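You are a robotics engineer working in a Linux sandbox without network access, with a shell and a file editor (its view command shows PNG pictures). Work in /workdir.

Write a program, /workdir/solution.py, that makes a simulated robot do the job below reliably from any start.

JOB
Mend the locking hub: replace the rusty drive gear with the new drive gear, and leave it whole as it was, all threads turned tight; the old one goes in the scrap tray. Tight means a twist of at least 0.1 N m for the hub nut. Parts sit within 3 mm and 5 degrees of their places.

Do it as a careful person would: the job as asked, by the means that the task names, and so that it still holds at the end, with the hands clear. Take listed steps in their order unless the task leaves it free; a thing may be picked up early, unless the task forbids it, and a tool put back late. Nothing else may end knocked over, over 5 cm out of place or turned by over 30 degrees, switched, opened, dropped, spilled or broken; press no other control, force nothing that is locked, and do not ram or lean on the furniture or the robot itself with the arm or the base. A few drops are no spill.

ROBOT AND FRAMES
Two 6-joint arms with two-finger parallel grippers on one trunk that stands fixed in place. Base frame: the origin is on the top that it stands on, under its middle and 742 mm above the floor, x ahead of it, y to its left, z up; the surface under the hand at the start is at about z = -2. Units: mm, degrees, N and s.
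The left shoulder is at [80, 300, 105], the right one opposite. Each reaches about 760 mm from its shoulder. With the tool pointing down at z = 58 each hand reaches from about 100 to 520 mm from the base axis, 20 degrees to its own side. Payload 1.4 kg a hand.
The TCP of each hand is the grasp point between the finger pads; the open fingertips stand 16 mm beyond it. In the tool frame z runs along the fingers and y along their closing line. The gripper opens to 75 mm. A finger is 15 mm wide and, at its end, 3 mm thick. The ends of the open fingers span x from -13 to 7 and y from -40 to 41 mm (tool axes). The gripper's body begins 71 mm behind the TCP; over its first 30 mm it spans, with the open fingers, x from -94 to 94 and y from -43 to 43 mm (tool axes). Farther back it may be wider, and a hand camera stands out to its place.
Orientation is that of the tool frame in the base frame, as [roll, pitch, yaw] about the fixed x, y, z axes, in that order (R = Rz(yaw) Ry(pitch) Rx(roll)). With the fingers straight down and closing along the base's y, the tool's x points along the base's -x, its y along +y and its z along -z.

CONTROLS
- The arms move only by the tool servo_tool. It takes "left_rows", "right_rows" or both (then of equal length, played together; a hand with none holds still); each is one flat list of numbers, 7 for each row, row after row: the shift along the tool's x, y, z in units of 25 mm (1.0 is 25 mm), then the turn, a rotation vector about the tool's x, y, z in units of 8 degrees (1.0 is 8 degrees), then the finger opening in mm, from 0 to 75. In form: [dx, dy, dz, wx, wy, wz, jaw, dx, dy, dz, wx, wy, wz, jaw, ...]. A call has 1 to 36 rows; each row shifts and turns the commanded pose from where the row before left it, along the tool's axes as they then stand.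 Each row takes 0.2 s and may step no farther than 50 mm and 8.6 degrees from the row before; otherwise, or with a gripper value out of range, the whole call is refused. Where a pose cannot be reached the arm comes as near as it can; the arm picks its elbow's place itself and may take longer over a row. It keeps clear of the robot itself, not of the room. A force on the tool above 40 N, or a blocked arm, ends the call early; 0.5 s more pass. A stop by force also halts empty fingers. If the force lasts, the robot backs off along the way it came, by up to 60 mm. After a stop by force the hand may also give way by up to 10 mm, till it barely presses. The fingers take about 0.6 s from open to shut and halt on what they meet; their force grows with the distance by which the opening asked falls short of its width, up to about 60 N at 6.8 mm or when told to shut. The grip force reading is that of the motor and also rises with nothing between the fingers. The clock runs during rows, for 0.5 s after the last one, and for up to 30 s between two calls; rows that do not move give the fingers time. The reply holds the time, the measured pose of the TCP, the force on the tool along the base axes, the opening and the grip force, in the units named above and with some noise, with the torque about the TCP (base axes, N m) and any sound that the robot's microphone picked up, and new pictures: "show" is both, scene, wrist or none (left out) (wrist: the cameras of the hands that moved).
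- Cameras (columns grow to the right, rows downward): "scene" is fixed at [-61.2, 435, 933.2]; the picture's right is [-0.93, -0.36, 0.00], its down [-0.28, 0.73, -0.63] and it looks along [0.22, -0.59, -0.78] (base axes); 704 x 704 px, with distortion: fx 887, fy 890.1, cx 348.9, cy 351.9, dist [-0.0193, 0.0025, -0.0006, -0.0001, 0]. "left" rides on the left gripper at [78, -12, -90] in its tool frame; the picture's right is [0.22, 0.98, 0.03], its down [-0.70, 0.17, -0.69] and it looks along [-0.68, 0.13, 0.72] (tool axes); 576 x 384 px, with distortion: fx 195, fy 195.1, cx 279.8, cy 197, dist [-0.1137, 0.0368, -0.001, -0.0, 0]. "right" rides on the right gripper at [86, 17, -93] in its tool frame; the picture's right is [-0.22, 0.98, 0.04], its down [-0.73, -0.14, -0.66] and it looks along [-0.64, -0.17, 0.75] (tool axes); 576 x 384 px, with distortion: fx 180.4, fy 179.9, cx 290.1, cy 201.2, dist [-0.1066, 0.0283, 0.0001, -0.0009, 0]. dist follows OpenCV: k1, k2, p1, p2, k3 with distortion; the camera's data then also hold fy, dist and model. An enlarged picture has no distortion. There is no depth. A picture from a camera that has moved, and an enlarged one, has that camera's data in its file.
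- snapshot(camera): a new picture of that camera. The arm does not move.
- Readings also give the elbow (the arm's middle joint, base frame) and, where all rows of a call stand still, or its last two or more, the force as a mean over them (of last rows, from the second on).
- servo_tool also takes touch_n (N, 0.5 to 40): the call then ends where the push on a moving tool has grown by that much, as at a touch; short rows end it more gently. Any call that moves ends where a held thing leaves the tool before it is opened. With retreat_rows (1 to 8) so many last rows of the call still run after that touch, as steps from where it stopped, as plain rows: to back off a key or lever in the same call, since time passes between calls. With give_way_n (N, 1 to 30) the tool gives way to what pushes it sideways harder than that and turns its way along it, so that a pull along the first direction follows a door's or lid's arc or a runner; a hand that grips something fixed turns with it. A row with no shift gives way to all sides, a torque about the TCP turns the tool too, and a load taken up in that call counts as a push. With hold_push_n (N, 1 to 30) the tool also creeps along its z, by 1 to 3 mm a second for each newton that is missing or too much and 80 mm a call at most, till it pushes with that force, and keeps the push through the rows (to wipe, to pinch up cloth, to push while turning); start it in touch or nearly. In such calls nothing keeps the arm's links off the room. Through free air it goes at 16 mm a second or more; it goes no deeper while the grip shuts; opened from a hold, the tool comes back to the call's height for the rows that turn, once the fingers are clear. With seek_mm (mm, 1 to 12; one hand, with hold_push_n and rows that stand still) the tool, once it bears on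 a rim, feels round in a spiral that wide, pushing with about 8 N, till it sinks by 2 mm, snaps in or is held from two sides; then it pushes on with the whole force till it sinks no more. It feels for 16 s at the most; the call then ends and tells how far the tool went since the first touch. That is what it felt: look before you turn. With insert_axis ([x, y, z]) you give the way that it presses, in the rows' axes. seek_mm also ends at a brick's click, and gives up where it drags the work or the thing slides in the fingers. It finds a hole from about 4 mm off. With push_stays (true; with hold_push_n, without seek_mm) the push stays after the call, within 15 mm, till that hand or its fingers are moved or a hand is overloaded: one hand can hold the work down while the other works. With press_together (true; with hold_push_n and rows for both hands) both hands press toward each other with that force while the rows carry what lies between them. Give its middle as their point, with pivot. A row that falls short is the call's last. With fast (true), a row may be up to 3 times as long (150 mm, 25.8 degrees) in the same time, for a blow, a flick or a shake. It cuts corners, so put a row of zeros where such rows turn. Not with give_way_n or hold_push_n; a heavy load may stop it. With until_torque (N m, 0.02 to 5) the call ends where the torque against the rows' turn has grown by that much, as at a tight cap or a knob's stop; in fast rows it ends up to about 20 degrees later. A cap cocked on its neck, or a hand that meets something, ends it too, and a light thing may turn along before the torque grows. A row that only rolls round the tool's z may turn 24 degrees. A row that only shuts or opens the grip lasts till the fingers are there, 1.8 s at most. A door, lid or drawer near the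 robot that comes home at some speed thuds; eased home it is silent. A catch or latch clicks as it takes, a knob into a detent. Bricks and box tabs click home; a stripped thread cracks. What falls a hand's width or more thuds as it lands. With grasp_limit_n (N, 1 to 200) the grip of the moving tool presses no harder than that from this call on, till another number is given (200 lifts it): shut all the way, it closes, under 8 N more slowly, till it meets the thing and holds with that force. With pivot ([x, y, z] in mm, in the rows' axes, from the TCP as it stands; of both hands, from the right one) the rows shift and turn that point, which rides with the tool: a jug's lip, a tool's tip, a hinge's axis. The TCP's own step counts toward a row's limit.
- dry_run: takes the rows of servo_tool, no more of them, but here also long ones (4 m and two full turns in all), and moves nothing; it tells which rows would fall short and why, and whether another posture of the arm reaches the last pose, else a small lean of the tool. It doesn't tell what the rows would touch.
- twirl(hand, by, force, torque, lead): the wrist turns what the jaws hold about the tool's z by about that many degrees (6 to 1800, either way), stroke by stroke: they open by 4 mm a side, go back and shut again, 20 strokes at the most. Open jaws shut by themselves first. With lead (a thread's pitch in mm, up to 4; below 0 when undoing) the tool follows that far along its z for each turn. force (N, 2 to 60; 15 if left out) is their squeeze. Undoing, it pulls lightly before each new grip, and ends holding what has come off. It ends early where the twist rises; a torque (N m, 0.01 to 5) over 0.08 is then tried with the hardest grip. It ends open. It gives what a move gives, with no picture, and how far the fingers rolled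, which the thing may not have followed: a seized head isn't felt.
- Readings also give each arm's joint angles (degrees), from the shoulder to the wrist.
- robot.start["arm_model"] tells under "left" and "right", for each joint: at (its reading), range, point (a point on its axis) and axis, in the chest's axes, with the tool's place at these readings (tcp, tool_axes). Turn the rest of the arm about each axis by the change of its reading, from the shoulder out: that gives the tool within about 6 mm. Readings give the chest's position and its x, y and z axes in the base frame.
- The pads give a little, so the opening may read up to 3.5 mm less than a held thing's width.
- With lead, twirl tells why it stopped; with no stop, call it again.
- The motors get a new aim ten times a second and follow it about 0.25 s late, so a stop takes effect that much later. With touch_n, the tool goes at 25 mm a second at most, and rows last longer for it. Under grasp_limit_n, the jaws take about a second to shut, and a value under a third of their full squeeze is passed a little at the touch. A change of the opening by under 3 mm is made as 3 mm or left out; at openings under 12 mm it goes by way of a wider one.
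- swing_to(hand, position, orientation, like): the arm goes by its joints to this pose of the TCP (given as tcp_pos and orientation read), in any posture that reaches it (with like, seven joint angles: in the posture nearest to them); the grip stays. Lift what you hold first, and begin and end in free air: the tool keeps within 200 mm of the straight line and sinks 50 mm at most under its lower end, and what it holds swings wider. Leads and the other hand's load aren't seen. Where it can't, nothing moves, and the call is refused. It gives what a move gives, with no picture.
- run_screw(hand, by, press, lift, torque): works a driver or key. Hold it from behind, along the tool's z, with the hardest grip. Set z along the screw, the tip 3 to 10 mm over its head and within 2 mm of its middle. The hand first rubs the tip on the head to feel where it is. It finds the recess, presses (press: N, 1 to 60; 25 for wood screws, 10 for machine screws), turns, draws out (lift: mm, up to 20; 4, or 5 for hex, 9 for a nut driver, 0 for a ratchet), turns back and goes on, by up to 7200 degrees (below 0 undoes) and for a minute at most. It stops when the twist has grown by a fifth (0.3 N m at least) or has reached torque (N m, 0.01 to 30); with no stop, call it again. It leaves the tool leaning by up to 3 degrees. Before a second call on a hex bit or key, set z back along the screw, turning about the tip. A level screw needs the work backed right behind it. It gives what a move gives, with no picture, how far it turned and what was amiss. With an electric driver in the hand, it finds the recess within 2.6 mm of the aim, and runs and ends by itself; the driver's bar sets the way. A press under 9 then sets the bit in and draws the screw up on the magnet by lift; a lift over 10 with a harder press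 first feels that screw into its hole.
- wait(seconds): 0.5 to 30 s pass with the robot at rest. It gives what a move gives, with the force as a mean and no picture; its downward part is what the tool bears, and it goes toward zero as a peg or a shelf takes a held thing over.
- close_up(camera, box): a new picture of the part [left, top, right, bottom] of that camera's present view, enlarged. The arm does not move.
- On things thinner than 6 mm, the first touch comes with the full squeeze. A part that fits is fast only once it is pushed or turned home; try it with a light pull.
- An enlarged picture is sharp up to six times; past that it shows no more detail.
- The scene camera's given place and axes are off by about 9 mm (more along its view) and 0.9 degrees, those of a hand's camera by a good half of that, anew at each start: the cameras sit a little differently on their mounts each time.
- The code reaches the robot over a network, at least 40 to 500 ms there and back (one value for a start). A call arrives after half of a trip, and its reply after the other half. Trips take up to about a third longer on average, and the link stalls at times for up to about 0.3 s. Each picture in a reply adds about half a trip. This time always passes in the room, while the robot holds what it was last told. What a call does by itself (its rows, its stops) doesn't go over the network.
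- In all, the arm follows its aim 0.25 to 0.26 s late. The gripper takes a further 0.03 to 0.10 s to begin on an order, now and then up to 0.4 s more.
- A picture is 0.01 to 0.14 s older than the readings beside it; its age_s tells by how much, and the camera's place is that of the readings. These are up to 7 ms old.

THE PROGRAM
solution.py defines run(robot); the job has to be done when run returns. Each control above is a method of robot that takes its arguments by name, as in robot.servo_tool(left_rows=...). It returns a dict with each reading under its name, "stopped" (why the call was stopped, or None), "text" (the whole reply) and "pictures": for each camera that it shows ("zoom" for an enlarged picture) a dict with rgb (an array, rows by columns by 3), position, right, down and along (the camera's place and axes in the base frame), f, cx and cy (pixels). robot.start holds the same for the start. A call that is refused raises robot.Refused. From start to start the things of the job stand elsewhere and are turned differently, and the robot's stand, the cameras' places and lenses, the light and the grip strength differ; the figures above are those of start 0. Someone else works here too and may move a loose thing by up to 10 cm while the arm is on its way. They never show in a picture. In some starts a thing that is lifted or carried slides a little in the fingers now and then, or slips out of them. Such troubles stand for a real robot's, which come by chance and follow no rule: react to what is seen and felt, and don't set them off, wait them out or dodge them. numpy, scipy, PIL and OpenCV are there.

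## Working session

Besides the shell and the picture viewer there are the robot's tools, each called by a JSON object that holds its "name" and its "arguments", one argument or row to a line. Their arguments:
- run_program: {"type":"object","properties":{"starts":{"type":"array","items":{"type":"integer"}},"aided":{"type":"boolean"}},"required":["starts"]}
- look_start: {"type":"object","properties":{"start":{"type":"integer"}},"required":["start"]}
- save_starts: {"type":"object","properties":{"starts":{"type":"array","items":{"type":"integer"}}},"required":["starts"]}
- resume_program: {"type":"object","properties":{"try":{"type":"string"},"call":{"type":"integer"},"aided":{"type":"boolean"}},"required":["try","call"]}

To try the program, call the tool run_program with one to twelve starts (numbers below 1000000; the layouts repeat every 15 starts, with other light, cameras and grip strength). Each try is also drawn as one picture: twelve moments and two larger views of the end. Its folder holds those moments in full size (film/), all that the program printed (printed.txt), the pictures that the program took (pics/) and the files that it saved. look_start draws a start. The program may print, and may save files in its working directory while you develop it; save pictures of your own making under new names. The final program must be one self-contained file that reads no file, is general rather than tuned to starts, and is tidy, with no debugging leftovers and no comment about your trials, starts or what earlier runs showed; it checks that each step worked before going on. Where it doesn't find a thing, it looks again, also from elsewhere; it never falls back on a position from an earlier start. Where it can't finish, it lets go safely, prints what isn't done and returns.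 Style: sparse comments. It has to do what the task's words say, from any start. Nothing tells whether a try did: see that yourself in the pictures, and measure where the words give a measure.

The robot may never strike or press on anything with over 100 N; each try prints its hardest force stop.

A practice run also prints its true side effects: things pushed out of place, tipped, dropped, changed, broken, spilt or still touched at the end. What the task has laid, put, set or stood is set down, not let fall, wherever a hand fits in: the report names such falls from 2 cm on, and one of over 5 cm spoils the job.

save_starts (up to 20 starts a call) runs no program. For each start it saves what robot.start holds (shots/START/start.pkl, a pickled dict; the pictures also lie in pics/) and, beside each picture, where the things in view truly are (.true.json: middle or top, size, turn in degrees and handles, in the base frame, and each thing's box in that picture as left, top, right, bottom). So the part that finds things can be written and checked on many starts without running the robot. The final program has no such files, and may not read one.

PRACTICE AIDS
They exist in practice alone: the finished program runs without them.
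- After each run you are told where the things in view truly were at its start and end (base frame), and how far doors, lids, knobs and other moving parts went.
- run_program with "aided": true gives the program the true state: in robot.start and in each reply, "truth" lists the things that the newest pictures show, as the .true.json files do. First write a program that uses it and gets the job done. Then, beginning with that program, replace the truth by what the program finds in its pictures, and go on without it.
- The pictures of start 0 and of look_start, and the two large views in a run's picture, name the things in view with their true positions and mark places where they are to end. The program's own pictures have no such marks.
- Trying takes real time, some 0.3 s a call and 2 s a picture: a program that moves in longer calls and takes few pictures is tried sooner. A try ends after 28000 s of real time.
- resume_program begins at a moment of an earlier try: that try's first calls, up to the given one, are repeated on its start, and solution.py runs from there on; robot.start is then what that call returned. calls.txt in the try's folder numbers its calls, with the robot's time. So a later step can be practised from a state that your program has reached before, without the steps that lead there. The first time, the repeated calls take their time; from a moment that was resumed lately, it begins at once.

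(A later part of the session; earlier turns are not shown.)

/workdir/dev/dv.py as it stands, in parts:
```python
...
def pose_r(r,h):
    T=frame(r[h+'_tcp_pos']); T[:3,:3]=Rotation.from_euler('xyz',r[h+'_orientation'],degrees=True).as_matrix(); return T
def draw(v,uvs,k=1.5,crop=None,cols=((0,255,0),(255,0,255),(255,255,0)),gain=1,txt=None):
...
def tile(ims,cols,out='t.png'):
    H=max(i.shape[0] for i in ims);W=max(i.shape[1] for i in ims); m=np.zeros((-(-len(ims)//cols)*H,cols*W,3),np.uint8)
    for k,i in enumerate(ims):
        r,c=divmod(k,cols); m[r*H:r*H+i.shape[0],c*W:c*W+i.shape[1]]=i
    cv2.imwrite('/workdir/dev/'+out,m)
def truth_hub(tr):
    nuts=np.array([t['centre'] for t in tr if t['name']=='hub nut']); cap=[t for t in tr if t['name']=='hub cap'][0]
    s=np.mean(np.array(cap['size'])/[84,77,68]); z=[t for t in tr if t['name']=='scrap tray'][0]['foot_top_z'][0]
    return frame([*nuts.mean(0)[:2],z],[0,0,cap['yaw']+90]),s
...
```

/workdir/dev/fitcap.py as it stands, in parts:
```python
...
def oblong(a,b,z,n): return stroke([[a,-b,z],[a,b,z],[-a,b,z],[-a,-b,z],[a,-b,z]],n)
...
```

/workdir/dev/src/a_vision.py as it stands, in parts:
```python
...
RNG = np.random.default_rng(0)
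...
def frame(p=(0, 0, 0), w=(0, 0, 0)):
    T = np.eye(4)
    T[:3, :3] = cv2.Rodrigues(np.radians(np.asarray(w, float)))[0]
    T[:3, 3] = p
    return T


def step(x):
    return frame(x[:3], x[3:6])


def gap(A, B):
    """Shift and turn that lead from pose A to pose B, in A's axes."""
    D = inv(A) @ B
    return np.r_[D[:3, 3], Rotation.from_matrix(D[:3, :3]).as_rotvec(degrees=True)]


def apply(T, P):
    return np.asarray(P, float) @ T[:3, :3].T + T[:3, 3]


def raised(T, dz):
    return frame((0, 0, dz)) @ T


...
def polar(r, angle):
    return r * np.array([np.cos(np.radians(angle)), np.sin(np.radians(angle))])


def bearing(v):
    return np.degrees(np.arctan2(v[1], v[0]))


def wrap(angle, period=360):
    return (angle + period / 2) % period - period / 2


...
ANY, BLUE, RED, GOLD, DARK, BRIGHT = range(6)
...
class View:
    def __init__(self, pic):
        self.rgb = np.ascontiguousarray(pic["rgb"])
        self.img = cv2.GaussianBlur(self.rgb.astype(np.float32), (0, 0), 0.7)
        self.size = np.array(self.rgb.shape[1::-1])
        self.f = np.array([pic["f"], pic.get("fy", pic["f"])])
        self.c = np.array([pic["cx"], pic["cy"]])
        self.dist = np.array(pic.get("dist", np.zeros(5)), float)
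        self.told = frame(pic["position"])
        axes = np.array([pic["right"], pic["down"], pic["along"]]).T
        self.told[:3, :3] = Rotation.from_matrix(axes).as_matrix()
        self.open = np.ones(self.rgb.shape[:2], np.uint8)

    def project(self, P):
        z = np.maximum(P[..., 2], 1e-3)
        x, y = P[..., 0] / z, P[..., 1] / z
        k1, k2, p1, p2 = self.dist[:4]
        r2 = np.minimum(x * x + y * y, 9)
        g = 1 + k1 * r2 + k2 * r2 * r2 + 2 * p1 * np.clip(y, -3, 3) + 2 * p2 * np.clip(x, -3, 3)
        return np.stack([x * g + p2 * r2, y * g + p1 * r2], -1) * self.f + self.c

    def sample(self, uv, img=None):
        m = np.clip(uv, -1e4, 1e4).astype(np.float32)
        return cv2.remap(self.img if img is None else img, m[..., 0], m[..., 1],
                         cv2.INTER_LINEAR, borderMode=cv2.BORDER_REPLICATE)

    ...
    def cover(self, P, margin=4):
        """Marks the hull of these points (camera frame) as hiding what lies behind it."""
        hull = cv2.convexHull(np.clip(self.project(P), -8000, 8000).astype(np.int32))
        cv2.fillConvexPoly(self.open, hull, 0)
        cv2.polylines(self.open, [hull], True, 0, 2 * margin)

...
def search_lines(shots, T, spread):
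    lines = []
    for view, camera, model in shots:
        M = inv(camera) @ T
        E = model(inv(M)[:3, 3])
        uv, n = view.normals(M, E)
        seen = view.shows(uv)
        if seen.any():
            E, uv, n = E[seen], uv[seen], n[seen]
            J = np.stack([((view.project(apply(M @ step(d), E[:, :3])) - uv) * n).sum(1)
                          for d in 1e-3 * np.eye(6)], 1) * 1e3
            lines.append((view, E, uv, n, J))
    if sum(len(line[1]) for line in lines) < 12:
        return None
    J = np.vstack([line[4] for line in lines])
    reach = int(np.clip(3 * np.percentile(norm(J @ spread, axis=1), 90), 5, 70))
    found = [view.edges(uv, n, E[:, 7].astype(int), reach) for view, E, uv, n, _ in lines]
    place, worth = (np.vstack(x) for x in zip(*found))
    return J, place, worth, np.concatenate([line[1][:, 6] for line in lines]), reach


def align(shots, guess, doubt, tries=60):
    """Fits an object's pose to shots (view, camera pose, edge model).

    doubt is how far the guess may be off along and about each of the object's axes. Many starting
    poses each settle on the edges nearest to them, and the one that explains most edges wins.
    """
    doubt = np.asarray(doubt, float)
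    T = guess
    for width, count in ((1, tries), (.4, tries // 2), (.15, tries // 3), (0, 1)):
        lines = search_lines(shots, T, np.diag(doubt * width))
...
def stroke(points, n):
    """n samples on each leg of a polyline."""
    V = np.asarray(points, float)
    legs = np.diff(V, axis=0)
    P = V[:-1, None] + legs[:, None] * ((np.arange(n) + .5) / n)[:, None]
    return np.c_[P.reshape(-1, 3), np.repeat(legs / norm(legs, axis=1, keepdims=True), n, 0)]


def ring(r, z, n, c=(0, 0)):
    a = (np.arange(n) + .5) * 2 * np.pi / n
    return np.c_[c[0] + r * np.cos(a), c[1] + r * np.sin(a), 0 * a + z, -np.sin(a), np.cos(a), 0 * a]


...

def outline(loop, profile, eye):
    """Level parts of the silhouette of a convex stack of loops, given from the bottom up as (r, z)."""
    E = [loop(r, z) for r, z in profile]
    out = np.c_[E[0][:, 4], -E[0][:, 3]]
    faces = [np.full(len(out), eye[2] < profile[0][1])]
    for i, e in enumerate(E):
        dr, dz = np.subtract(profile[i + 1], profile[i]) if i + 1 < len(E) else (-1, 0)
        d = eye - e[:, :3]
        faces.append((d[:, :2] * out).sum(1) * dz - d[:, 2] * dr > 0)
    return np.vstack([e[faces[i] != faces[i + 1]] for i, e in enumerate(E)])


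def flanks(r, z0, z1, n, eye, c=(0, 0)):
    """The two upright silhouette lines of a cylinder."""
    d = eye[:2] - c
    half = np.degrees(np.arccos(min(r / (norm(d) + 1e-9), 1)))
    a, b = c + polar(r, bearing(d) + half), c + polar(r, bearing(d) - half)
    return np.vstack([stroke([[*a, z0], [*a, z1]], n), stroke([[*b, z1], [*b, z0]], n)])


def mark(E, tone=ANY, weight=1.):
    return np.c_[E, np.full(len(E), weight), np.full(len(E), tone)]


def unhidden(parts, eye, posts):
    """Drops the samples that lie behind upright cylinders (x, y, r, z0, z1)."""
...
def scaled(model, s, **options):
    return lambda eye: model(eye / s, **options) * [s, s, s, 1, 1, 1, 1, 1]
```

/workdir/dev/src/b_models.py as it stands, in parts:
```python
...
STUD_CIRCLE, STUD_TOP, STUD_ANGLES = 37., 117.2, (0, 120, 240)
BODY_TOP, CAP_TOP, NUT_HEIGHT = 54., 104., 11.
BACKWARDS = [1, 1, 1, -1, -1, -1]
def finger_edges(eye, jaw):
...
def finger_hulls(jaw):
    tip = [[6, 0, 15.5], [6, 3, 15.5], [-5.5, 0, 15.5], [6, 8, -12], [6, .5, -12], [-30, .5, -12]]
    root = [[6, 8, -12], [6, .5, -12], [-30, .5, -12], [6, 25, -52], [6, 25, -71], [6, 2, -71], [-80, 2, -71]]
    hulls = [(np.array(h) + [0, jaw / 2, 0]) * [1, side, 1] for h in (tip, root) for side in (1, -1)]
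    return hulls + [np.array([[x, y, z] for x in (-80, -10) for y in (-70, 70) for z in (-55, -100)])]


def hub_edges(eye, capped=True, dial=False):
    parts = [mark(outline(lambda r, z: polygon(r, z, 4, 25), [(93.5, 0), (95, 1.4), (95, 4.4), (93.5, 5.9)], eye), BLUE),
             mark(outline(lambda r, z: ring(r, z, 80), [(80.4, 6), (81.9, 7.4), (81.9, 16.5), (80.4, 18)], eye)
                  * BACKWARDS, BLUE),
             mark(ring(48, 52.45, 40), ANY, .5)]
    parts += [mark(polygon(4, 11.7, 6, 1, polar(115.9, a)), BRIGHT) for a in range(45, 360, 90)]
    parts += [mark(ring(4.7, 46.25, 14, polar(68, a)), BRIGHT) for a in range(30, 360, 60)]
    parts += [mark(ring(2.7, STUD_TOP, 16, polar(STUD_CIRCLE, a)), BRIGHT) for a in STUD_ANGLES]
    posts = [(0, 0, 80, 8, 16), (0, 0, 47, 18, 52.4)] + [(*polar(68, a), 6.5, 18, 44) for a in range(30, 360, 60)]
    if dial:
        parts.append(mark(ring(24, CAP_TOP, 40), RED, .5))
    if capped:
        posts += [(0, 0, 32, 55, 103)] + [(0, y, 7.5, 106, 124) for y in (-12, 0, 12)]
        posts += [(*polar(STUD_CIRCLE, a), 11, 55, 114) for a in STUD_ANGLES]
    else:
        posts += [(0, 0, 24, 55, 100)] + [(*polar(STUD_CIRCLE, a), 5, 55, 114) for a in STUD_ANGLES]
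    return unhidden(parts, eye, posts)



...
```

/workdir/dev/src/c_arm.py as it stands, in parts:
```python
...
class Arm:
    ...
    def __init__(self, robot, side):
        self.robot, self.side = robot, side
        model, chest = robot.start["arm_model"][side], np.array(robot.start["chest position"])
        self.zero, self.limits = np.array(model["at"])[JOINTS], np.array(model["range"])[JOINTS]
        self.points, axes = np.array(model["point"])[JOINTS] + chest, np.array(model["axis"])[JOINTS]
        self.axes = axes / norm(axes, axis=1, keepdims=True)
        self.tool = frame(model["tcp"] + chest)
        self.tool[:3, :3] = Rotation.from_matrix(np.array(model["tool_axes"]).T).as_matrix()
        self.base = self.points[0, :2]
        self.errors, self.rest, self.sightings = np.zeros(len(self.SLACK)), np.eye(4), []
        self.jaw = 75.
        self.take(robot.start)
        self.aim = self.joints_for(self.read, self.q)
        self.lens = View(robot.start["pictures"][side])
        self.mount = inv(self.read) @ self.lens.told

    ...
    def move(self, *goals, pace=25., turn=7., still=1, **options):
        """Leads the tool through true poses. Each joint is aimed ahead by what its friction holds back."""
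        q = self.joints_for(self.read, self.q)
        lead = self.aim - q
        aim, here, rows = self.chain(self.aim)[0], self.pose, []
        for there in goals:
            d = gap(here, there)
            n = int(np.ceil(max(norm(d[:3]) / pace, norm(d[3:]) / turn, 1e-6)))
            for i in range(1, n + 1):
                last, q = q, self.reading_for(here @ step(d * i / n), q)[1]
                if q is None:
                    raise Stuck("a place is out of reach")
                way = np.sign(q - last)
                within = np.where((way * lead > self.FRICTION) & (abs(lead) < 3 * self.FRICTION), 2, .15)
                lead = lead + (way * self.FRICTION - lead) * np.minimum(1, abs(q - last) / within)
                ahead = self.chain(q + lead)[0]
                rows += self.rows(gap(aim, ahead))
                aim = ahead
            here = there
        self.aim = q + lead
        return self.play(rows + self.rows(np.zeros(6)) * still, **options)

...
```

{"name": "run_program", "arguments": {
  "starts": [0,15],
  "aided": true
}}

```text
start 0: the program ran to its end; ended at 209 s after 104 calls; force stops 0; side effects: none; picture: runs/012_start0/film.png
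truly, at the start (base frame, mm): new drive gear middle [131.0, -8.0, 8.0], turned -134.0 degrees; hub cap middle [184.0, -167.0, 83.0], turned -95.0 degrees; hub nut middle [211.0, -169.0, 106.0], turned -41.0 degrees; hub nut middle [161.0, -134.0, 105.0], turned -137.0 degrees; hub nut middle [156.0, -195.0, 105.0], turned -49.0 degrees; scrap top [239.0, -418.0, 2.0], turned -100.0 degrees; brake cleaner can middle [576.0, 336.0, 91.0], turned -70.0 degrees; leaflet middle [492.0, -107.0, 128.0], turned -90.0 degrees; scrap tray middle [239.0, -418.0, 13.0], turned -100.0 degrees; washer rest middle [306.0, -22.0, 10.0], turned -119.0 degrees; oxygen sensor box middle [787.0, 283.0, 27.0], turned 107.0 degrees
truly, at the end (base frame, mm): new drive gear middle [131.0, -8.0, 8.0], turned -134.0 degrees; hub cap middle [184.0, -167.0, 83.0], turned -95.0 degrees; hub nut middle [211.0, -169.0, 106.0], turned -41.0 degrees; hub nut middle [161.0, -134.0, 105.0], turned -137.0 degrees; hub nut middle [156.0, -195.0, 105.0], turned -49.0 degrees; scrap top [239.0, -418.0, 2.0], turned -100.0 degrees; scrap tray middle [239.0, -418.0, 13.0], turned -100.0 degrees; brake cleaner can middle [576.0, 336.0, 91.0], turned -70.0 degrees; wheel studs box middle [523.0, -750.0, 22.0], turned -139.0 degrees; washer rest middle [306.0, -22.0, 10.0], turned -119.0 degrees; oxygen sensor box middle [787.0, 283.0, 27.0], turned 107.0 degrees; headlamp bulb box middle [728.0, -607.0, 54.0], turned 138.0 degrees; leaflet middle [492.0, -107.0, 128.0], turned -90.0 degrees; headlamp bulb box middle [712.0, -729.0, 54.0], turned 125.0 degrees

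start 15: the program ran to its end; ended at 208 s after 104 calls; force stops 0; side effects: none; picture: runs/012_start15/film.png
truly, at the start (base frame, mm): new drive gear middle [131.0, -8.0, 8.0], turned -134.0 degrees; hub cap middle [184.0, -167.0, 83.0], turned -95.0 degrees; hub nut middle [211.0, -169.0, 106.0], turned -41.0 degrees; hub nut middle [161.0, -134.0, 105.0], turned -137.0 degrees; hub nut middle [156.0, -195.0, 105.0], turned -49.0 degrees; scrap top [239.0, -418.0, 2.0], turned -100.0 degrees; brake cleaner can middle [576.0, 336.0, 91.0], turned -70.0 degrees; leaflet middle [492.0, -107.0, 128.0], turned -90.0 degrees; scrap tray middle [239.0, -418.0, 13.0], turned -100.0 degrees; washer rest middle [306.0, -22.0, 10.0], turned -119.0 degrees; oxygen sensor box middle [787.0, 283.0, 27.0], turned 107.0 degrees
truly, at the end (base frame, mm): new drive gear middle [131.0, -8.0, 8.0], turned -134.0 degrees; hub cap middle [184.0, -167.0, 83.0], turned -95.0 degrees; hub nut middle [211.0, -169.0, 106.0], turned -41.0 degrees; hub nut middle [161.0, -134.0, 105.0], turned -137.0 degrees; hub nut middle [156.0, -195.0, 105.0], turned -49.0 degrees; scrap top [239.0, -418.0, 2.0], turned -100.0 degrees; scrap tray middle [239.0, -418.0, 13.0], turned -100.0 degrees; brake cleaner can middle [576.0, 336.0, 91.0], turned -70.0 degrees; wheel studs box middle [523.0, -750.0, 22.0], turned -139.0 degrees; washer rest middle [306.0, -22.0, 10.0], turned -119.0 degrees; oxygen sensor box middle [787.0, 283.0, 27.0], turned 107.0 degrees; headlamp bulb box middle [728.0, -607.0, 54.0], turned 138.0 degrees; leaflet middle [492.0, -107.0, 128.0], turned -90.0 degrees; headlamp bulb box middle [712.0, -729.0, 54.0], turned 125.0 degrees
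```

```bash
cd /workdir; grep RES runs/012*/log.txt
```

```text
runs/012_start0/log.txt:RES [230, -300, 120] 0 0 1 [[0.9, 0.9, 0.6, 1.1]]
runs/012_start0/log.txt:RES [230, -300, 120] 1.5 6 1 [[0.9, 0.4, 0.5, 1.2], [0.7, 0.7, 0.5, 1.0], [0.1, 1.2, 0.4, 0.5]]
runs/012_start0/log.txt:RES [230, -300, 120] 2.5 6 1 [[0.5, 1.4, 1.3, 0.5], [0.6, 1.4, 1.0, 1.2], [0.3, 1.2, 0.5, 1.0]]
runs/012_start0/log.txt:RES [230, -300, 120] 4 6 1 [[0.6, 1.0, 0.4, 1.0], [0.9, 0.6, 0.7, 0.9], [1.3, 0.9, 0.3, 0.8]]
runs/012_start0/log.txt:RES [230, -300, 120] 1.6 5 2 [[1.5, 0.8, 0.6, 0.7], [0.6, 0.6, 0.8, 0.6], [0.7, 0.4, 0.6, 0.9]]
runs/012_start0/log.txt:RES [330, -480, 80] 0 0 1 [[1.4, 3.4, 1.5, 1.9]]
runs/012_start0/log.txt:RES [330, -480, 80] 1.5 6 1 [[1.4, 1.2, 1.9, 1.0], [1.0, 1.3, 1.0, 1.0], [1.5, 0.2, 0.8, 1.0]]
runs/012_start0/log.txt:RES [330, -480, 80] 2.5 6 1 [[1.2, 1.7, 1.8, 1.5], [1.1, 1.4, 1.3, 2.2], [0.7, 0.9, 1.9, 0.5]]
runs/012_start0/log.txt:RES [330, -480, 80] 4 6 1 [[2.4, 1.5, 3.6, 1.3], [0.7, 1.4, 0.8, 0.7], [1.3, 0.9, 1.9, 1.8]]
runs/012_start0/log.txt:RES [330, -480, 80] 1.6 5 2 [[2.2, 1.5, 1.4, 1.1], [1.2, 2.4, 0.6, 1.9], [1.0, 1.6, 1.2, 0.6]]
runs/012_start15/log.txt:RES [230, -300, 120] 0 0 1 [[0.7, 1.1, 1.3, 1.5]]
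runs/012_start15/log.txt:RES [230, -300, 120] 1.5 6 1 [[1.3, 1.2, 0.8, 1.2], [1.1, 0.8, 0.8, 0.7], [1.0, 0.4, 0.3, 1.1]]
runs/012_start15/log.txt:RES [230, -300, 120] 2.5 6 1 [[0.6, 0.4, 1.3, 1.0], [0.4, 0.7, 1.0, 1.4], [1.0, 0.8, 0.7, 0.5]]
runs/012_start15/log.txt:RES [230, -300, 120] 4 6 1 [[0.6, 1.2, 1.3, 1.2], [0.6, 1.3, 0.9, 1.2], [1.0, 1.4, 0.8, 1.3]]
runs/012_start15/log.txt:RES [230, -300, 120] 1.6 5 2 [[0.4, 1.9, 1.2, 0.9], [0.3, 1.4, 0.9, 1.6], [0.9, 1.8, 0.7, 1.4]]
runs/012_start15/log.txt:RES [330, -480, 80] 0 0 1 [[2.9, 2.8, 2.6, 2.7]]
runs/012_start15/log.txt:RES [330, -480, 80] 1.5 6 1 [[0.6, 0.9, 2.8, 1.2], [0.9, 0.8, 2.0, 0.9], [1.0, 0.4, 1.1, 0.7]]
runs/012_start15/log.txt:RES [330, -480, 80] 2.5 6 1 [[0.6, 1.0, 1.9, 1.7], [0.9, 1.0, 1.2, 1.8], [1.7, 0.7, 1.4, 2.6]]
runs/012_start15/log.txt:RES [330, -480, 80] 4 6 1 [[1.4, 2.0, 2.3, 1.2], [0.9, 0.8, 1.6, 1.6], [1.5, 0.5, 1.5, 1.1]]
runs/012_start15/log.txt:RES [330, -480, 80] 1.6 5 2 [[1.8, 1.8, 1.6, 2.1], [1.6, 2.0, 1.1, 1.3], [2.3, 1.4, 2.6, 1.9]]
```

```bash
cd /workdir/dev && sed -i 's/self.FRICTION), 2, .15)/self.FRICTION), 2, .6)/' src/c_arm.py && cat > maps.py <<'E'
from dv import *
ims=[]
for st in range(15):
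    S=pickle.load(open(f'../shots/{st}/start.pkl','rb')); tr={}
    for f in glob.glob(f'../shots/{st}/pics/*.true.json'):
        J=json.load(open(f)); J=J if isinstance(J,list) else J['things']
        for t in J:
            if 'centre' in t: tr[(t['name'],tuple(t['centre']))]=t
    tr=list(tr.values()); pickle.dump(tr,open(f'../shots/{st}/truth.pkl','wb'))
    k=.3; im=np.full((290,420,3),255,np.uint8); px=lambda P:np.round(np.c_[210-k*np.atleast_2d(P)[:,1],190-k*np.atleast_2d(P)[:,0]]).astype(np.int32)
    def box(c,sz,yaw,col): cv2.polylines(im,[px(apply(frame([*c[:2],0],(0,0,yaw)),np.array([[1,1,0],[1,-1,0],[-1,-1,0],[-1,1,0]])*[sz[0]/2,sz[1]/2,0]))],True,col,1,cv2.LINE_AA)
    for t in tr:
        col={'scrap tray':(0,0,255),'new drive gear':(0,160,0),'washer rest':(0,0,0),'leaflet':(200,0,200)}.get(t['name'],(150,150,150)); box(t['centre'],t['size'],t['yaw'],col)
    try:
        H,s=truth_hub(tr); box(H[:3,3],[190*s]*2,bearing(H[:2,0]),(255,0,0))
    except Exception as e: print(st,e)
    for y in (300,-300): cv2.circle(im,tuple(px([60,y])[0]),int(45*k),(90,90,90),-1); cv2.circle(im,tuple(px([60,y])[0]),int(380*k),(220,220,220),1)
    cv2.circle(im,tuple(px([0,0])[0]),int(57*k),(150,90,90),-1)
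    for h in('left','right'): cv2.drawMarker(im,tuple(px(S[h+'_tcp_pos'])[0]),(0,140,255),0,8,2)
    c=S['pictures']['scene']['position']; cv2.drawMarker(im,tuple(px(c)[0]),(255,200,0),1,8,2)
    cv2.putText(im,f"{st} cam{np.round(c).astype(int)}",(4,14),0,.45,(0,0,0)); cv2.rectangle(im,(0,0),(419,289),(0,0,0)); ims.append(im)
tile(ims,4)
E
python3 maps.py
```

```text
(no output)
```

View /workdir/dev/t.png

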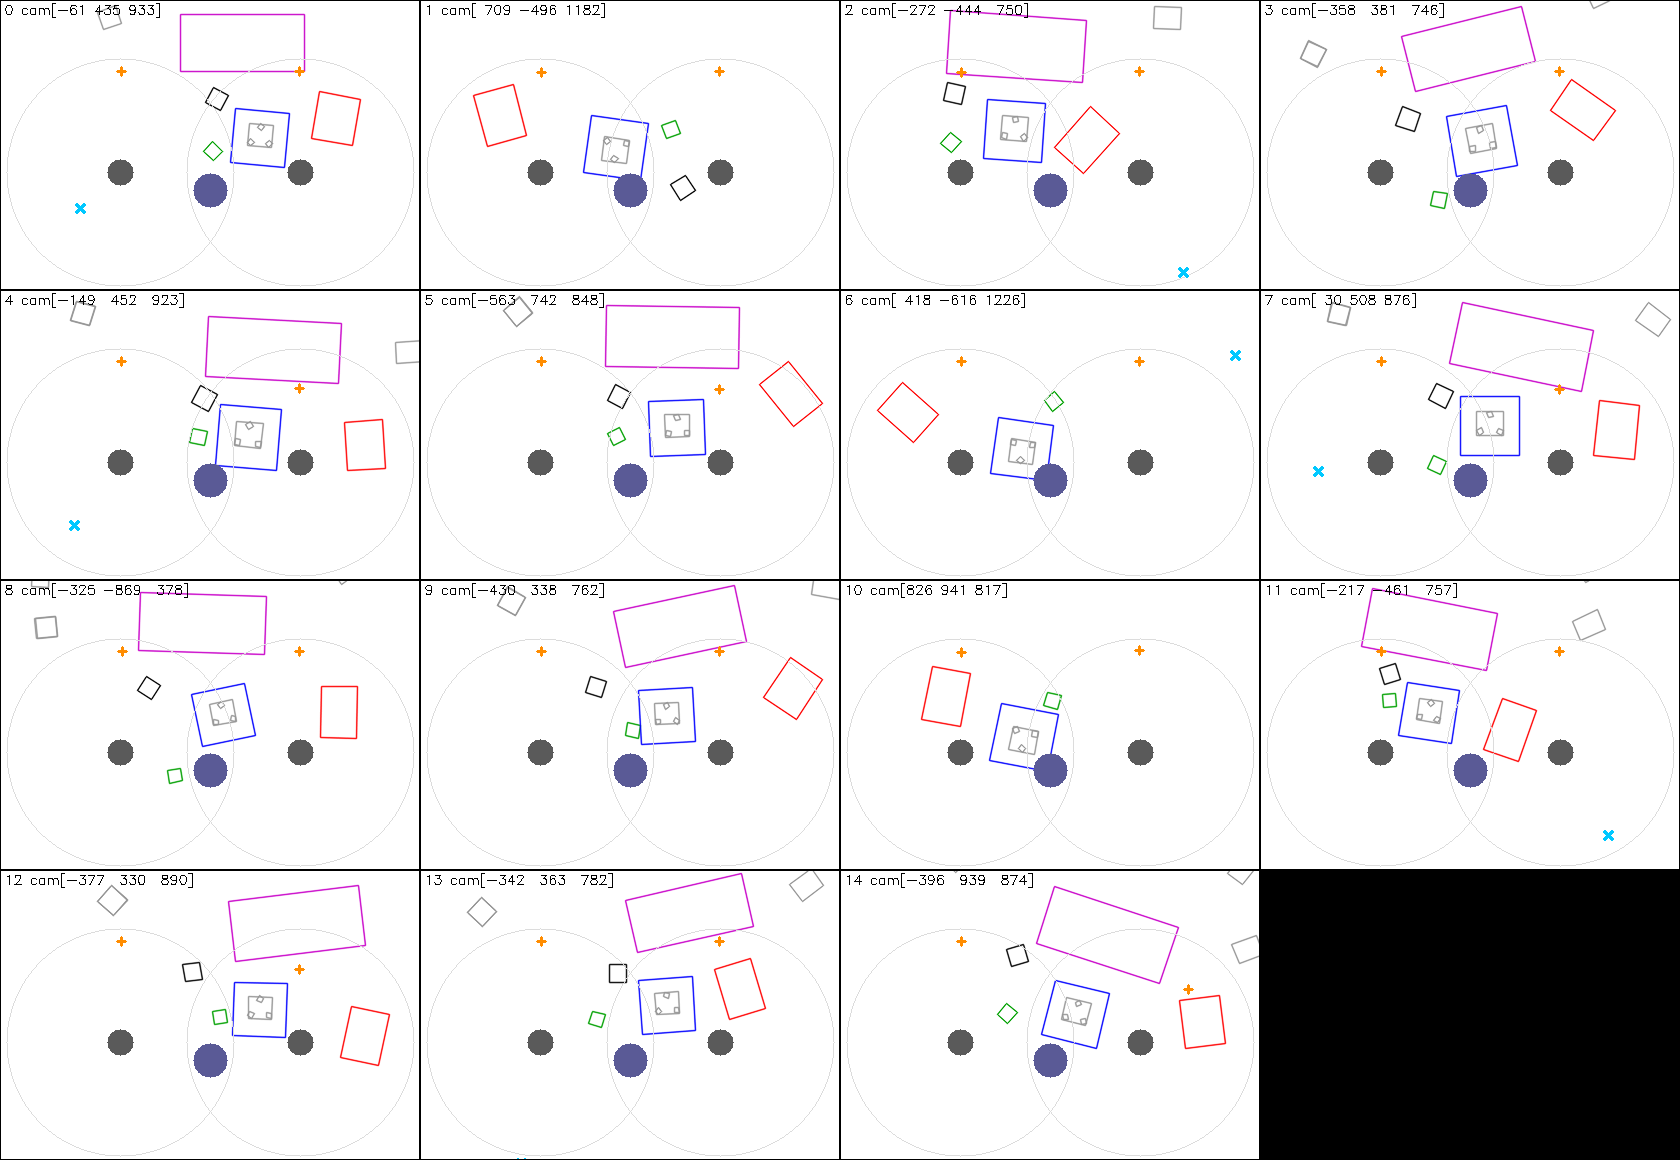

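```bash
cd /workdir/dev && cat > src/c_arm.py <<'E'


# ---------------------------------------------------------------- arms

JOINTS = [0, 1, 3, 4, 5, 6]
FLIP = frame(w=(0, 180, 0))
TIP = 15.5


class Stuck(Exception):
    pass


def hand(p, yaw, lean=0.):
    """A tool pose with the fingers down; the camera then looks along yaw. lean swings the fingers that way."""
    return frame(p, (0, 0, yaw)) @ FLIP @ frame(w=(0, -lean, 0))


def heading(T):
    return np.degrees(np.arctan2(-T[..., 0, 1], T[..., 1, 1]))


def between(A, B, pace=25., turn=7.):
    """Even steps from pose A to pose B, without A."""
    d = gap(A, B)
    n = int(np.ceil(max(norm(d[:3]) / pace, norm(d[3:]) / turn, 1e-6)))
    return [A @ step(d * i / n) for i in range(1, n + 1)]


class Arm:
    """One arm with its camera, and a model of where the tool truly is for what the motors read."""

    # Expected size of the joints' offsets, of their sag and of the mounting's shift and turn.
    SLACK = np.array([.7, 1, 1.2, 2, 2.5, 3.5, .5, .5, .5, 2, 2, 2, .15, .15, .5])
    # How far each joint trails its aim.
    FRICTION = np.array([.22, .36, .45, .3, .08, .35])

    def __init__(self, robot, side):
        self.robot, self.side = robot, side
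        model, chest = robot.start["arm_model"][side], np.array(robot.start["chest position"])
        self.zero, self.limits = np.array(model["at"])[JOINTS], np.array(model["range"])[JOINTS]
        self.points, axes = np.array(model["point"])[JOINTS] + chest, np.array(model["axis"])[JOINTS]
        self.axes = axes / norm(axes, axis=1, keepdims=True)
        self.twists = np.zeros((6, 4, 4))
        self.twists[:, :3, :3] = np.cross(np.eye(3), self.axes[:, None])
        self.twists[:, :3, 3] = np.cross(self.points, self.axes)
        self.tool = frame(model["tcp"] + chest)
        self.tool[:3, :3] = Rotation.from_matrix(np.array(model["tool_axes"]).T).as_matrix()
        self.base = self.points[0, :2]
        self.errors, self.rest, self.sightings = np.zeros(len(self.SLACK)), np.eye(4), []
        self.jaw, self.load = 75., None
        self.take(robot.start)
        self.aim = self.q
        self.lens = View(robot.start["pictures"][side])
        self.mount = inv(self.read) @ self.lens.told

    def take(self, reply):
        get = lambda name: np.array(reply[f"{self.side}_{name}"], float)
        self.read = frame(get("tcp_pos"))
        self.read[:3, :3] = Rotation.from_euler("xyz", get("orientation"), degrees=True).as_matrix()
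        self.q = self.solve(self.read, get("joint angles")[JOINTS])[0]
        self.opening, self.force, self.torque = float(get("opening")), get("contact_force"), get("torque")
        return reply

    def chain(self, q):
        """The tool's pose and a point on and the direction of each joint's axis; q may be a stack."""
        a = np.radians(q - self.zero)[..., None, None]
        links = np.eye(4) + np.sin(a) * self.twists + (1 - np.cos(a)) * (self.twists @ self.twists)
        for i in range(1, 6):
            links[..., i, :, :] = links[..., i - 1, :, :] @ links[..., i, :, :]
        turned = lambda v: (links[..., :3, :3] @ v[..., None])[..., 0]
        return links[..., 5, :, :] @ self.tool, turned(self.points) + links[..., :3, 3], turned(self.axes)

    def solve(self, goal, q):
        for _ in range(30):
            T, points, axes = self.chain(q)
            turn = np.cross(T[..., :3, :3], goal[..., :3, :3], axis=-2).sum(-1) / 2
            miss = np.concatenate([goal[..., :3, 3] - T[..., :3, 3], 200 * turn], -1)
            if abs(miss).max() < .005:
                break
            J = np.concatenate([np.cross(axes, T[..., None, :3, 3] - points), 200 * axes], -1)
            change = np.degrees(np.linalg.solve(J @ J.swapaxes(-1, -2) + 25 * np.eye(6), J @ miss[..., None])[..., 0])
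            q = q + change / np.maximum(1, abs(change).max(-1, keepdims=True) / 25)
        return q, norm(miss, axis=-1) < .1

    def offsets(self, q, errors):
        _, points, axes = self.chain(q)
        arms = (points[..., 5:, :] + points[..., [2, 3, 5], :]) / 2 - points[..., 1:4, :]
        offsets = errors[:6] + 0 * q
        offsets[..., 1:4] -= errors[6:9] * np.cross(axes[..., 1:4, :], arms)[..., 2] / 200
        return offsets

    def truly(self, q, errors):
        return step(errors[9:15]) @ self.chain(q + self.offsets(q, errors))[0]

    def pose_at(self, q):
        return self.truly(q, self.errors) @ self.rest

    @property
    def pose(self):
        return self.pose_at(self.q)

    @property
    def camera(self):
        return self.pose @ self.mount

    def joints_for(self, goal, spare=1.5):
        """The readings that truly put the tool at goal (may be a stack), and whether they are in range."""
        goal = inv(step(self.errors[9:15])) @ np.asarray(goal) @ inv(self.rest)
        out = bearing(np.moveaxis(goal[..., :2, 3] - self.base, -1, 0))
        q = np.array([0, 10, 100, 70, 90, 0.]) + 0 * out[..., None]
        q[..., 0], q[..., 5] = out * self.axes[0, 2], wrap(heading(goal) - out) * np.sign(self.axes[5, 2])
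        bent, solved = self.solve(goal, q)
        q = bent - self.offsets(bent - self.offsets(bent, self.errors), self.errors)
        return q, solved & ((q > self.limits[:, 0] + spare) & (q < self.limits[:, 1] - spare)).all(-1)

    def follow(self, path, still=1, **options):
        """Runs through joint angles, each aimed ahead by what friction holds back. Tells why it stopped."""
        q, lead, aim, rows = self.q, self.aim - self.q, self.chain(self.aim)[0], []
        for onward in path:
            way, q = onward - q, onward
            ease = np.where((way * lead > 0) & (abs(lead) > self.FRICTION), 2, .6)
            lead = np.clip(lead, -3 * self.FRICTION - .2, 3 * self.FRICTION + .2)
            lead = lead + (np.sign(way) * self.FRICTION - lead) * np.minimum(1, abs(way) / ease)
            for ahead in between(aim, self.chain(q + lead)[0], 48, 25 if options.get("fast") else 8.4):
                rows.append(gap(aim, ahead))
                aim = ahead
        self.aim = q + lead
        rows += [np.zeros(6)] * still
        for i in range(0, len(rows), 36):
            flat = [float(x) for row in rows[i:i + 36] for x in (*row[:3] / 25, *row[3:] / 8, self.jaw)]
            reply = self.take(self.robot.servo_tool(**{f"{self.side}_rows": flat}, **options))
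            if reply["stopped"] or "out of reach" in reply["text"]:
                self.aim = self.q
                return reply["stopped"] or "out of reach"
        return None

    def move(self, *goals, pace=25., turn=7., **options):
        """Leads the tool along straight lines through true poses."""
        poses = [self.pose]
        for goal in goals:
            poses += between(poses[-1], goal, pace, turn)
        path, fine = self.joints_for(poses[1:], spare=-2)
        if not fine.all():
            raise Stuck("a place is out of the arm's reach")
        return self.follow(path, **options)

    def settle(self, goal, within=.5, tries=6):
        for _ in range(tries):
            miss = gap(self.pose, goal)
            if norm(miss[:3]) < within and norm(miss[3:]) < .5 + within / 2:
                return True
            if self.move(goal, pace=10):
                break
        return False

    def grip(self, jaw, force=200):
        self.jaw = float(np.clip(jaw, 0, 75))
        return self.follow([], grasp_limit_n=force)

    def seen(self, picture, fingers=True):
        view = View(picture)
        view.pose = self.camera
        for hull in finger_hulls(self.opening) if fingers else ():
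            view.cover(apply(inv(self.mount), hull))
        return view

    def look(self):
        return self.seen(self.robot.snapshot(camera=self.side)["pictures"][self.side])

    def zoom(self, points, fingers=True):
        """An enlarged picture that holds these points, as far as they are in view."""
        box = self.lens.box(apply(inv(self.camera), points))
        if box is None:
            return self.look()
        return self.seen(self.robot.close_up(camera=self.side, box=box)["pictures"]["zoom"], fingers)

    def finger_shot(self):
        half = self.opening / 2
        corners = [[x, side * y, z] for x, y, z in ((7, half, 18), (7, half + 15, -45)) for side in (1, -1)]
        view = self.zoom(apply(self.pose, corners), fingers=False)
        view.pose = inv(self.read) @ view.told
        return view, lambda eye: finger_edges(eye, 2 * half)

    def balls(self, q, jaw=None):
        """Balls (x, y, z, r) that cover the hand and the forearm at a stack of joint angles."""
        balls = np.vstack([hand_balls(self.opening if jaw is None else jaw), [*self.mount[:3, 3], 26]])
        points = self.chain(q)[1]
        along = np.linspace(0, 1, 6)[:, None]
        links = np.concatenate([points[:, 2:3] + along * (points[:, 3:4] - points[:, 2:3]), points[:, 4:5]], 1)
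        return np.concatenate([carried(self.pose_at(q), balls), np.insert(links, 3, 38, axis=2)], 1)
E
python3 - <<'E'
p='src/a_vision.py'; s=open(p).read()
s=s.replace("""        self.open = np.ones""","""        self.pose = self.told
        self.open = np.ones""")
s=s.replace("""    def sample(self""","""    def pixels(self, points):
        return self.project(apply(inv(self.pose), points))

    def ground(self, uv, z):
        \"\"\"Where the rays through these pixels meet the level z.\"\"\"
        want = (np.asarray(uv, float) - self.c) / self.f
        P = np.concatenate([want, np.ones(want.shape[:-1] + (1,))], -1)
        for _ in range(12):
            r2 = (P[..., :2] ** 2).sum(-1, keepdims=True)
            slope = np.maximum(1 + 3 * self.dist[0] * r2 + 5 * self.dist[1] * r2 * r2, .8)
            P[..., :2] += (want - (self.project(P) - self.c) / self.f) / slope
        rays, eye = P @ self.pose[:3, :3].T, self.pose[:3, 3]
        return eye + rays * (z - eye[2]) / np.minimum(rays[..., 2:], -1e-3)

    def box(self, P):
        \"\"\"The part of the picture that holds these points (camera frame), or None.\"\"\"
        uv = self.project(P[P[:, 2] > 10])
        if not len(uv):
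            return None
        low, high = np.clip([uv.min(0) - 6, uv.max(0) + 6], 0, self.size)
        return [int(x) for x in (*low, *high)] if min(high - low) >= 16 else None

    def sample(self""")
s=s.replace("""    for view, camera, model in shots:
        M = inv(camera) @ T""","""    for view, model in shots:
        M = inv(view.pose) @ T""").replace("(view, camera pose, edge model)","(view, edge model)")
s=s.replace("""def raised(""","""def carried(poses, balls):
    \"\"\"Balls (x, y, z, r) as they ride with each of a stack of poses.\"\"\"
    middles = balls[:, :3] @ poses[:, :3, :3].swapaxes(1, 2) + poses[:, None, :3, 3]
    return np.concatenate([middles, 0 * middles[..., :1] + balls[:, 3:]], -1)


def raised(""")
open(p,'w').write(s)
p='src/b_models.py'; s=open(p).read()
s=s.replace("def hub_edges","""def hand_balls(jaw):
    back = stroke([[-4.6, 1, 15], [-17, 1, 1.5], [-44, 3, -29], [-70, 5, -58]], 5)[:, :3]
    front = stroke([[4.6, 2, 15], [4.6, 6.8, -12], [4.6, 23, -51], [-60, 23, -66]], 5)[:, :3]
    side = stroke([[-4, 2, 15], [-14, 6, -12], [-30, 21, -51]], 4)[:, :3]
    finger = np.insert(np.vstack([[[4.6, 1.5, 14.5], [-4.2, 1.5, 14.5]], back, front, side]), 3, 1, axis=1)
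    body = [[x, y, -91, 22] for x in (-72, -44, -16) for y in (-24, 24)]
    body += [[20, 0, -90, 16], [50, 0, -90, 16], [-44, 0, -135, 40], [-44, 0, -180, 40]]
    return np.vstack([(finger + [0, jaw / 2, 0, 0]) * [1, way, 1, 1] for way in (1, -1)] + [body])


def hub_edges""")
open(p,'w').write(s)
E
python3 -c "
from dv import *
class R: pass
r=R(); r.start=pickle.load(open('../shots/0/start.pkl','rb')); a=Arm(r,'right'); print(a.q,r.start['right_joint angles'],a.limits.T,a.chain(a.q)[1])
a.errors=RNG.normal(size=15)*a.SLACK
G=np.array([hand([200,-200,z],y) for z in (50,150,200) for y in (-90,0,120)]); t=time.time(); q,ok=a.joints_for(G); print(time.time()-t,q,ok,abs(a.pose_at(q)-G).max((1,2))); print(a.balls(q).shape, a.joints_for(G[1]),heading(G))
d=pickle.load(open('../runs/004_start0/data.pkl','rb')); print(d.keys())
"; grep -h -i -A3 "dry" ../runs/003*/printed.txt | head -30 | cut -c1-400; ls ../runs/003*
```

```text
[ 0.46 25.81 73.66 82.13 89.59  0.26] [0.5, 25.9, 0.0, 73.5, 82.2, 89.6, 0.2] [[-148.  -88.    2.  -88.    2. -118.]
 [ 173.  118.  175.   88.  178.  118.]] [[  60.1  -299.8    64.1 ]
 [  80.1  -299.6   105.  ]
 [ 195.   -298.73  342.74]
 [ 446.52 -296.67  361.54]
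 [ 483.98 -296.37  286.47]
 [ 443.5  -296.48  252.34]]
0.0010852813720703125 [[ 21.7  -24.44 139.88  62.98  91.01 109.89]
 [ 28.4  -10.13 129.99  58.34  91.02  26.6 ]
 [ 48.72 -17.04 135.14  60.09  91.08 -73.08]
 [ 21.48 -25.06 117.35  86.14  91.   109.68]
 [ 28.25 -12.48 108.86  81.82  91.02  26.45]
 [ 48.58 -18.74 113.36  83.58  91.08 -73.22]
 [ 21.37 -22.17 103.95  96.67  91.   109.57]
 [ 28.18 -10.35  95.59  92.98  91.02  26.38]
 [ 48.52 -16.32 100.05  94.47  91.08 -73.29]] [ True  True  True  True  True  True False False False] [0. 0. 0. 0. 0. 0. 0. 0. 0.]
(9, 98, 4) (array([ 28.4 , -10.13, 129.99,  58.34,  91.02,  26.6 ]), np.True_) [-90.  -0. 120. -90.  -0. 120. -90.  -0. 120.]
dict_keys(['pics', 'log', 'start'])
calls.txt
film
film.png
pics
printed.txt
solution.py
```

```bash
cd /workdir/dev && python3 - <<'E'
p='src/c_arm.py'; s=open(p).read()
s=s.replace("""        rows += [np.zeros(6)] * still
        for i""","""        return self.play(rows + [np.zeros(6)] * still, **options)

    def play(self, rows, **options):
        for i""")
s=s.replace("""    def grip(self""","""    def lag(self):
        \"\"\"How far the tool stands from its aim, which is a measure of how hard it presses.\"\"\"
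        return self.read[:3, 3] - self.chain(self.aim)[0][:3, 3]

    def relax(self):
        poses = [self.chain(self.aim)[0]]
        poses += between(poses[0], self.read, 5)
        self.aim = self.q
        self.play([gap(*pair) for pair in zip(poses, poses[1:])])

    def grip(self""")
open(p,'w').write(s)
p='src/b_models.py'; s=open(p).read()
s=s.replace("BODY_TOP, CAP_TOP, NUT_HEIGHT = 54., 104., 11.","""BODY_TOP, CAP_TOP, NUT_HEIGHT = 53., 103., 11.
PITCH, THREAD_TOP = 1.25, 112.5""").replace("ring(24, CAP_TOP, 40)","ring(23.8, 104.4, 40)")
s+='''

def cap_edges(eye, nuts=False):
    parts = [mark(outline(lambda r, z: ring(r, z, 50), [(23.8, 49.8), (23.8, 51.8)], eye), RED),
             mark(ring(29.7, 48.7, 50), ANY, .7),
             mark(outline(lambda r, z: oblong(5.9 + r, 15.95 + r, z, 8), [(0, 51), (0, 66.2), (-1.5, 67.7)], eye))]
    parts += [mark(flanks(9.76, 5, 47, 10, eye, polar(STUD_CIRCLE, a))) for a in STUD_ANGLES]
    posts = [(0, 0, 29, 3, 46)] + [(0, y, 4.5, 52, 66) for y in range(-10, 11, 5)]
    posts += [(*polar(STUD_CIRCLE, a), 8.8, 2, 61 if nuts else 48) for a in STUD_ANGLES]
    return unhidden(parts, eye, posts)


class Kind:
    """A sort of thing: its edge model and its solids (x, y, half length, half width, rounding, top)."""

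    def __init__(self, name, edges, solids, period=360):
        self.name, self.edges, self.solids, self.period = name, edges, np.array(solids, float), period
        self.radius = (norm(self.solids[:, :2], axis=1) + norm(self.solids[:, 2:4], axis=1) + self.solids[:, 4]).max()
        self.height = self.solids[:, 5].max()


HUB = Kind("hub", hub_edges, [(0, 0, 95, 95, 0, 12), (0, 0, 0, 0, 82, 18), (0, 0, 0, 0, 48, BODY_TOP)]
           + [(*polar(68, a), 0, 0, 6.5, 47) for a in range(30, 360, 60)]
           + [(*polar(STUD_CIRCLE, a), 0, 0, 4, STUD_TOP) for a in STUD_ANGLES])
CAP = Kind("cap", cap_edges, [(0, 0, 0, 0, 30, 50), (0, 0, 0, 0, 24, 52), (0, 0, 6, 16, 0, 68)]
           + [(*polar(STUD_CIRCLE, a), 0, 0, 10, 50) for a in STUD_ANGLES])
NUT = Kind("nut", nut_edges, [(0, 0, 0, 0, 8.7, NUT_HEIGHT)], 60)
TRAY = Kind("scrap tray", None, [(x, 0, 0, 83, 4, 29) for x in (-62, 62)] + [(0, y, 62, 0, 4, 29) for y in (-83, 83)]
            + [(0, 0, 62, 83, 0, 4)], 180)
GEAR = Kind("gear", None, [(0, 0, 0, 0, 23.5, 21)], 60)
'''
open(p,'w').write(s)
p='src/a_vision.py'; s=open(p).read()
s=s.replace("def outline(","""def oblong(a, b, z, n):
    return stroke([[a, -b, z], [a, b, z], [-a, b, z], [-a, -b, z], [a, -b, z]], n)


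def outline(""")
open(p,'w').write(s)
E
cat > src/d_bench.py <<'E'


# ---------------------------------------------------------------- the bench

CELL = 4.
CELLS = np.stack(np.meshgrid(np.arange(-400, 701, CELL), np.arange(-852, 853, CELL), indexing="ij"), -1)
# The robot's own mast and shoulders as solids (x, y, half length, half width, rounding, top, yaw).
ROBOT = np.array([(0, 0, 0, 0, 64, 60, 0), (0, 0, 0, 0, 52, 120, 0), (0, 0, 0, 0, 34, 2000, 0)]
                 + [(60, y, 0, 0, 62, 150, 0) for y in (-300, 300)], float)


class Thing:
    def __init__(self, kind, pose, size=1., name=None):
        self.kind, self.pose, self.size, self.name = kind, pose, size, name or kind.name

    @property
    def at(self):
        return self.pose[:3, 3]

    @property
    def yaw(self):
        return bearing(self.pose[:2, 0])

    def model(self, **options):
        return scaled(self.kind.edges, self.size, **options)

    def spot(self, z, r=0., angle=0.):
        return self.pose @ frame(self.size * np.r_[polar(r, angle), z])

    def hull(self, margin=0.):
        r = self.kind.radius * self.size + margin
        return apply(self.pose, np.vstack([ring(r, z, 12)[:, :3] for z in (0, self.kind.height * self.size)]))

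    def solids(self):
        S = self.kind.solids * self.size
        middles = apply(self.pose, np.c_[S[:, :2], S[:, 5]])
        return np.c_[middles[:, :2], S[:, 2:5], middles[:, 2], np.full(len(S), self.yaw)]


def beside(points, solids):
    """The level distance of each point from each solid."""
    d = points[..., None, :2] - solids[:, :2]
    c, s = polar(1, solids[:, 6])
    u = abs(d[..., 0] * c + d[..., 1] * s) - solids[:, 2]
    v = abs(d[..., 1] * c - d[..., 0] * s) - solids[:, 3]
    return np.hypot(np.maximum(u, 0), np.maximum(v, 0)) + np.minimum(np.maximum(u, v), 0) - solids[:, 4]


class Bench:
    """What stands on the table, and ways for the hands round it."""

    # Postures to pass through: distance from the shoulder, height and lean.
    PERCHES = [(220, 200, 12), (290, 200, 14), (200, 250, 26), (360, 200, 24), (420, 200, 34), (300, 270, 32)]

    def __init__(self, arms):
        self.arms, self.things, self.level = arms, [], 0.
        self.room = np.full(CELLS.shape[:2], 100.)

    def room_at(self, points):
        """How far these points lie from anything unknown; below zero within it."""
        at = np.clip(np.round((points[..., :2] - CELLS[0, 0]) / CELL).astype(int), 0, np.array(self.room.shape) - 1)
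        return self.room[at[..., 0], at[..., 1]]

    def solids(self, skip=()):
        held = [arm.load[0] for arm in self.arms if arm.load]
        return np.vstack([ROBOT] + [thing.solids() for thing in self.things if thing not in (*skip, *held)])

    def clearance(self, arm, q, jaw=None, skip=(), loaded=False):
        """The least gap round the hand at each of a stack of joint angles."""
        balls = arm.balls(q, jaw)
        if loaded and arm.load:
            thing, hold = arm.load
            hull = apply(hold @ inv(thing.pose), thing.hull(-3))
            balls = np.concatenate([balls, carried(arm.pose_at(q), np.insert(hull, 3, 5, axis=1))], 1)
        solids = self.solids(skip)
        side, above = beside(balls, solids), balls[..., 2:3] - solids[:, 5]
        gaps = (np.hypot(np.maximum(side, 0), np.maximum(above, 0)) + np.minimum(np.maximum(side, above), 0)).min(-1)
        # Anything unknown counts as a steep heap.
        room, height = self.room_at(balls), balls[..., 2] - self.level
        gaps = np.minimum(gaps, np.maximum(room, (height - 30 + 1.5 * room) / 1.8))
        if loaded:
            gaps = np.minimum(gaps, height)
        for other in self.arms:
            if other is not arm:
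                far = other.balls(other.q[None])[0]
                far = np.vstack([far[far[:, 3] > 5], [*other.pose[:3, 3], 55]])
                gaps = np.minimum(gaps, (norm(balls[..., None, :3] - far[:, :3], axis=-1) - far[:, 3] - 20).min(-1))
        return (gaps - balls[..., 3]).min(-1)

    def route(self, arm, goal):
        """A path of joint angles to goal that keeps as clear as it can."""
        perches = arm.joints_for([hand([*arm.base + (r, 0), z], 0, -lean) for r, z, lean in self.PERCHES])[0]
        over = lambda q: [[]] + [[np.r_[q[0], perch[1:5], q[5]]] for perch in perches]
        found = []
        for vias in (first + last for first in over(arm.q) for last in over(goal)):
            path = [arm.q]
            for q in vias + [goal]:
                path += list(np.linspace(path[-1], q, int(np.ceil(abs((q - path[-1]) / [5, 5, 5, 5, 5, 7]).max())) + 1)[1:])
            path = np.array(path + [goal])
            fine = np.repeat(path, 2, 0)
            fine = (fine[1:] + fine[:-1]) / 2
            gaps = self.clearance(arm, fine, max(arm.jaw, arm.opening), loaded=True)
            gone = np.r_[0, np.cumsum(norm(np.diff(arm.pose_at(fine)[:, :3, 3], axis=0), axis=1))]
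            need = np.minimum(22, np.minimum(gaps[0] + .12 * gone, gaps[-1] + .12 * (gone[-1] - gone)) - 2)
            found.append((max(0, (need - gaps).max()), len(path), gaps.min() - min(3, gaps[0] - 1), path[1:]))
            if not vias and not found[0][0]:
                break
        short, _, least, path = min(found, key=lambda f: 10 * f[0] + f[1])
        if least < 0:
            raise Stuck("there is no clear way for the hand")
        return path

    def travel(self, arm, goal):
        q, fine = arm.joints_for(goal, spare=0)
        if not fine:
            raise Stuck("a place is out of the arm's reach")
        return arm.follow(self.route(arm, q))
E
python3 -c "
from dv import *
print(hand([0,0,0],0,15))"
```

```text
[[-0.97  0.    0.26  0.  ]
 [ 0.    1.    0.    0.  ]
 [-0.26  0.   -0.97  0.  ]
 [ 0.    0.    0.    1.  ]]
```

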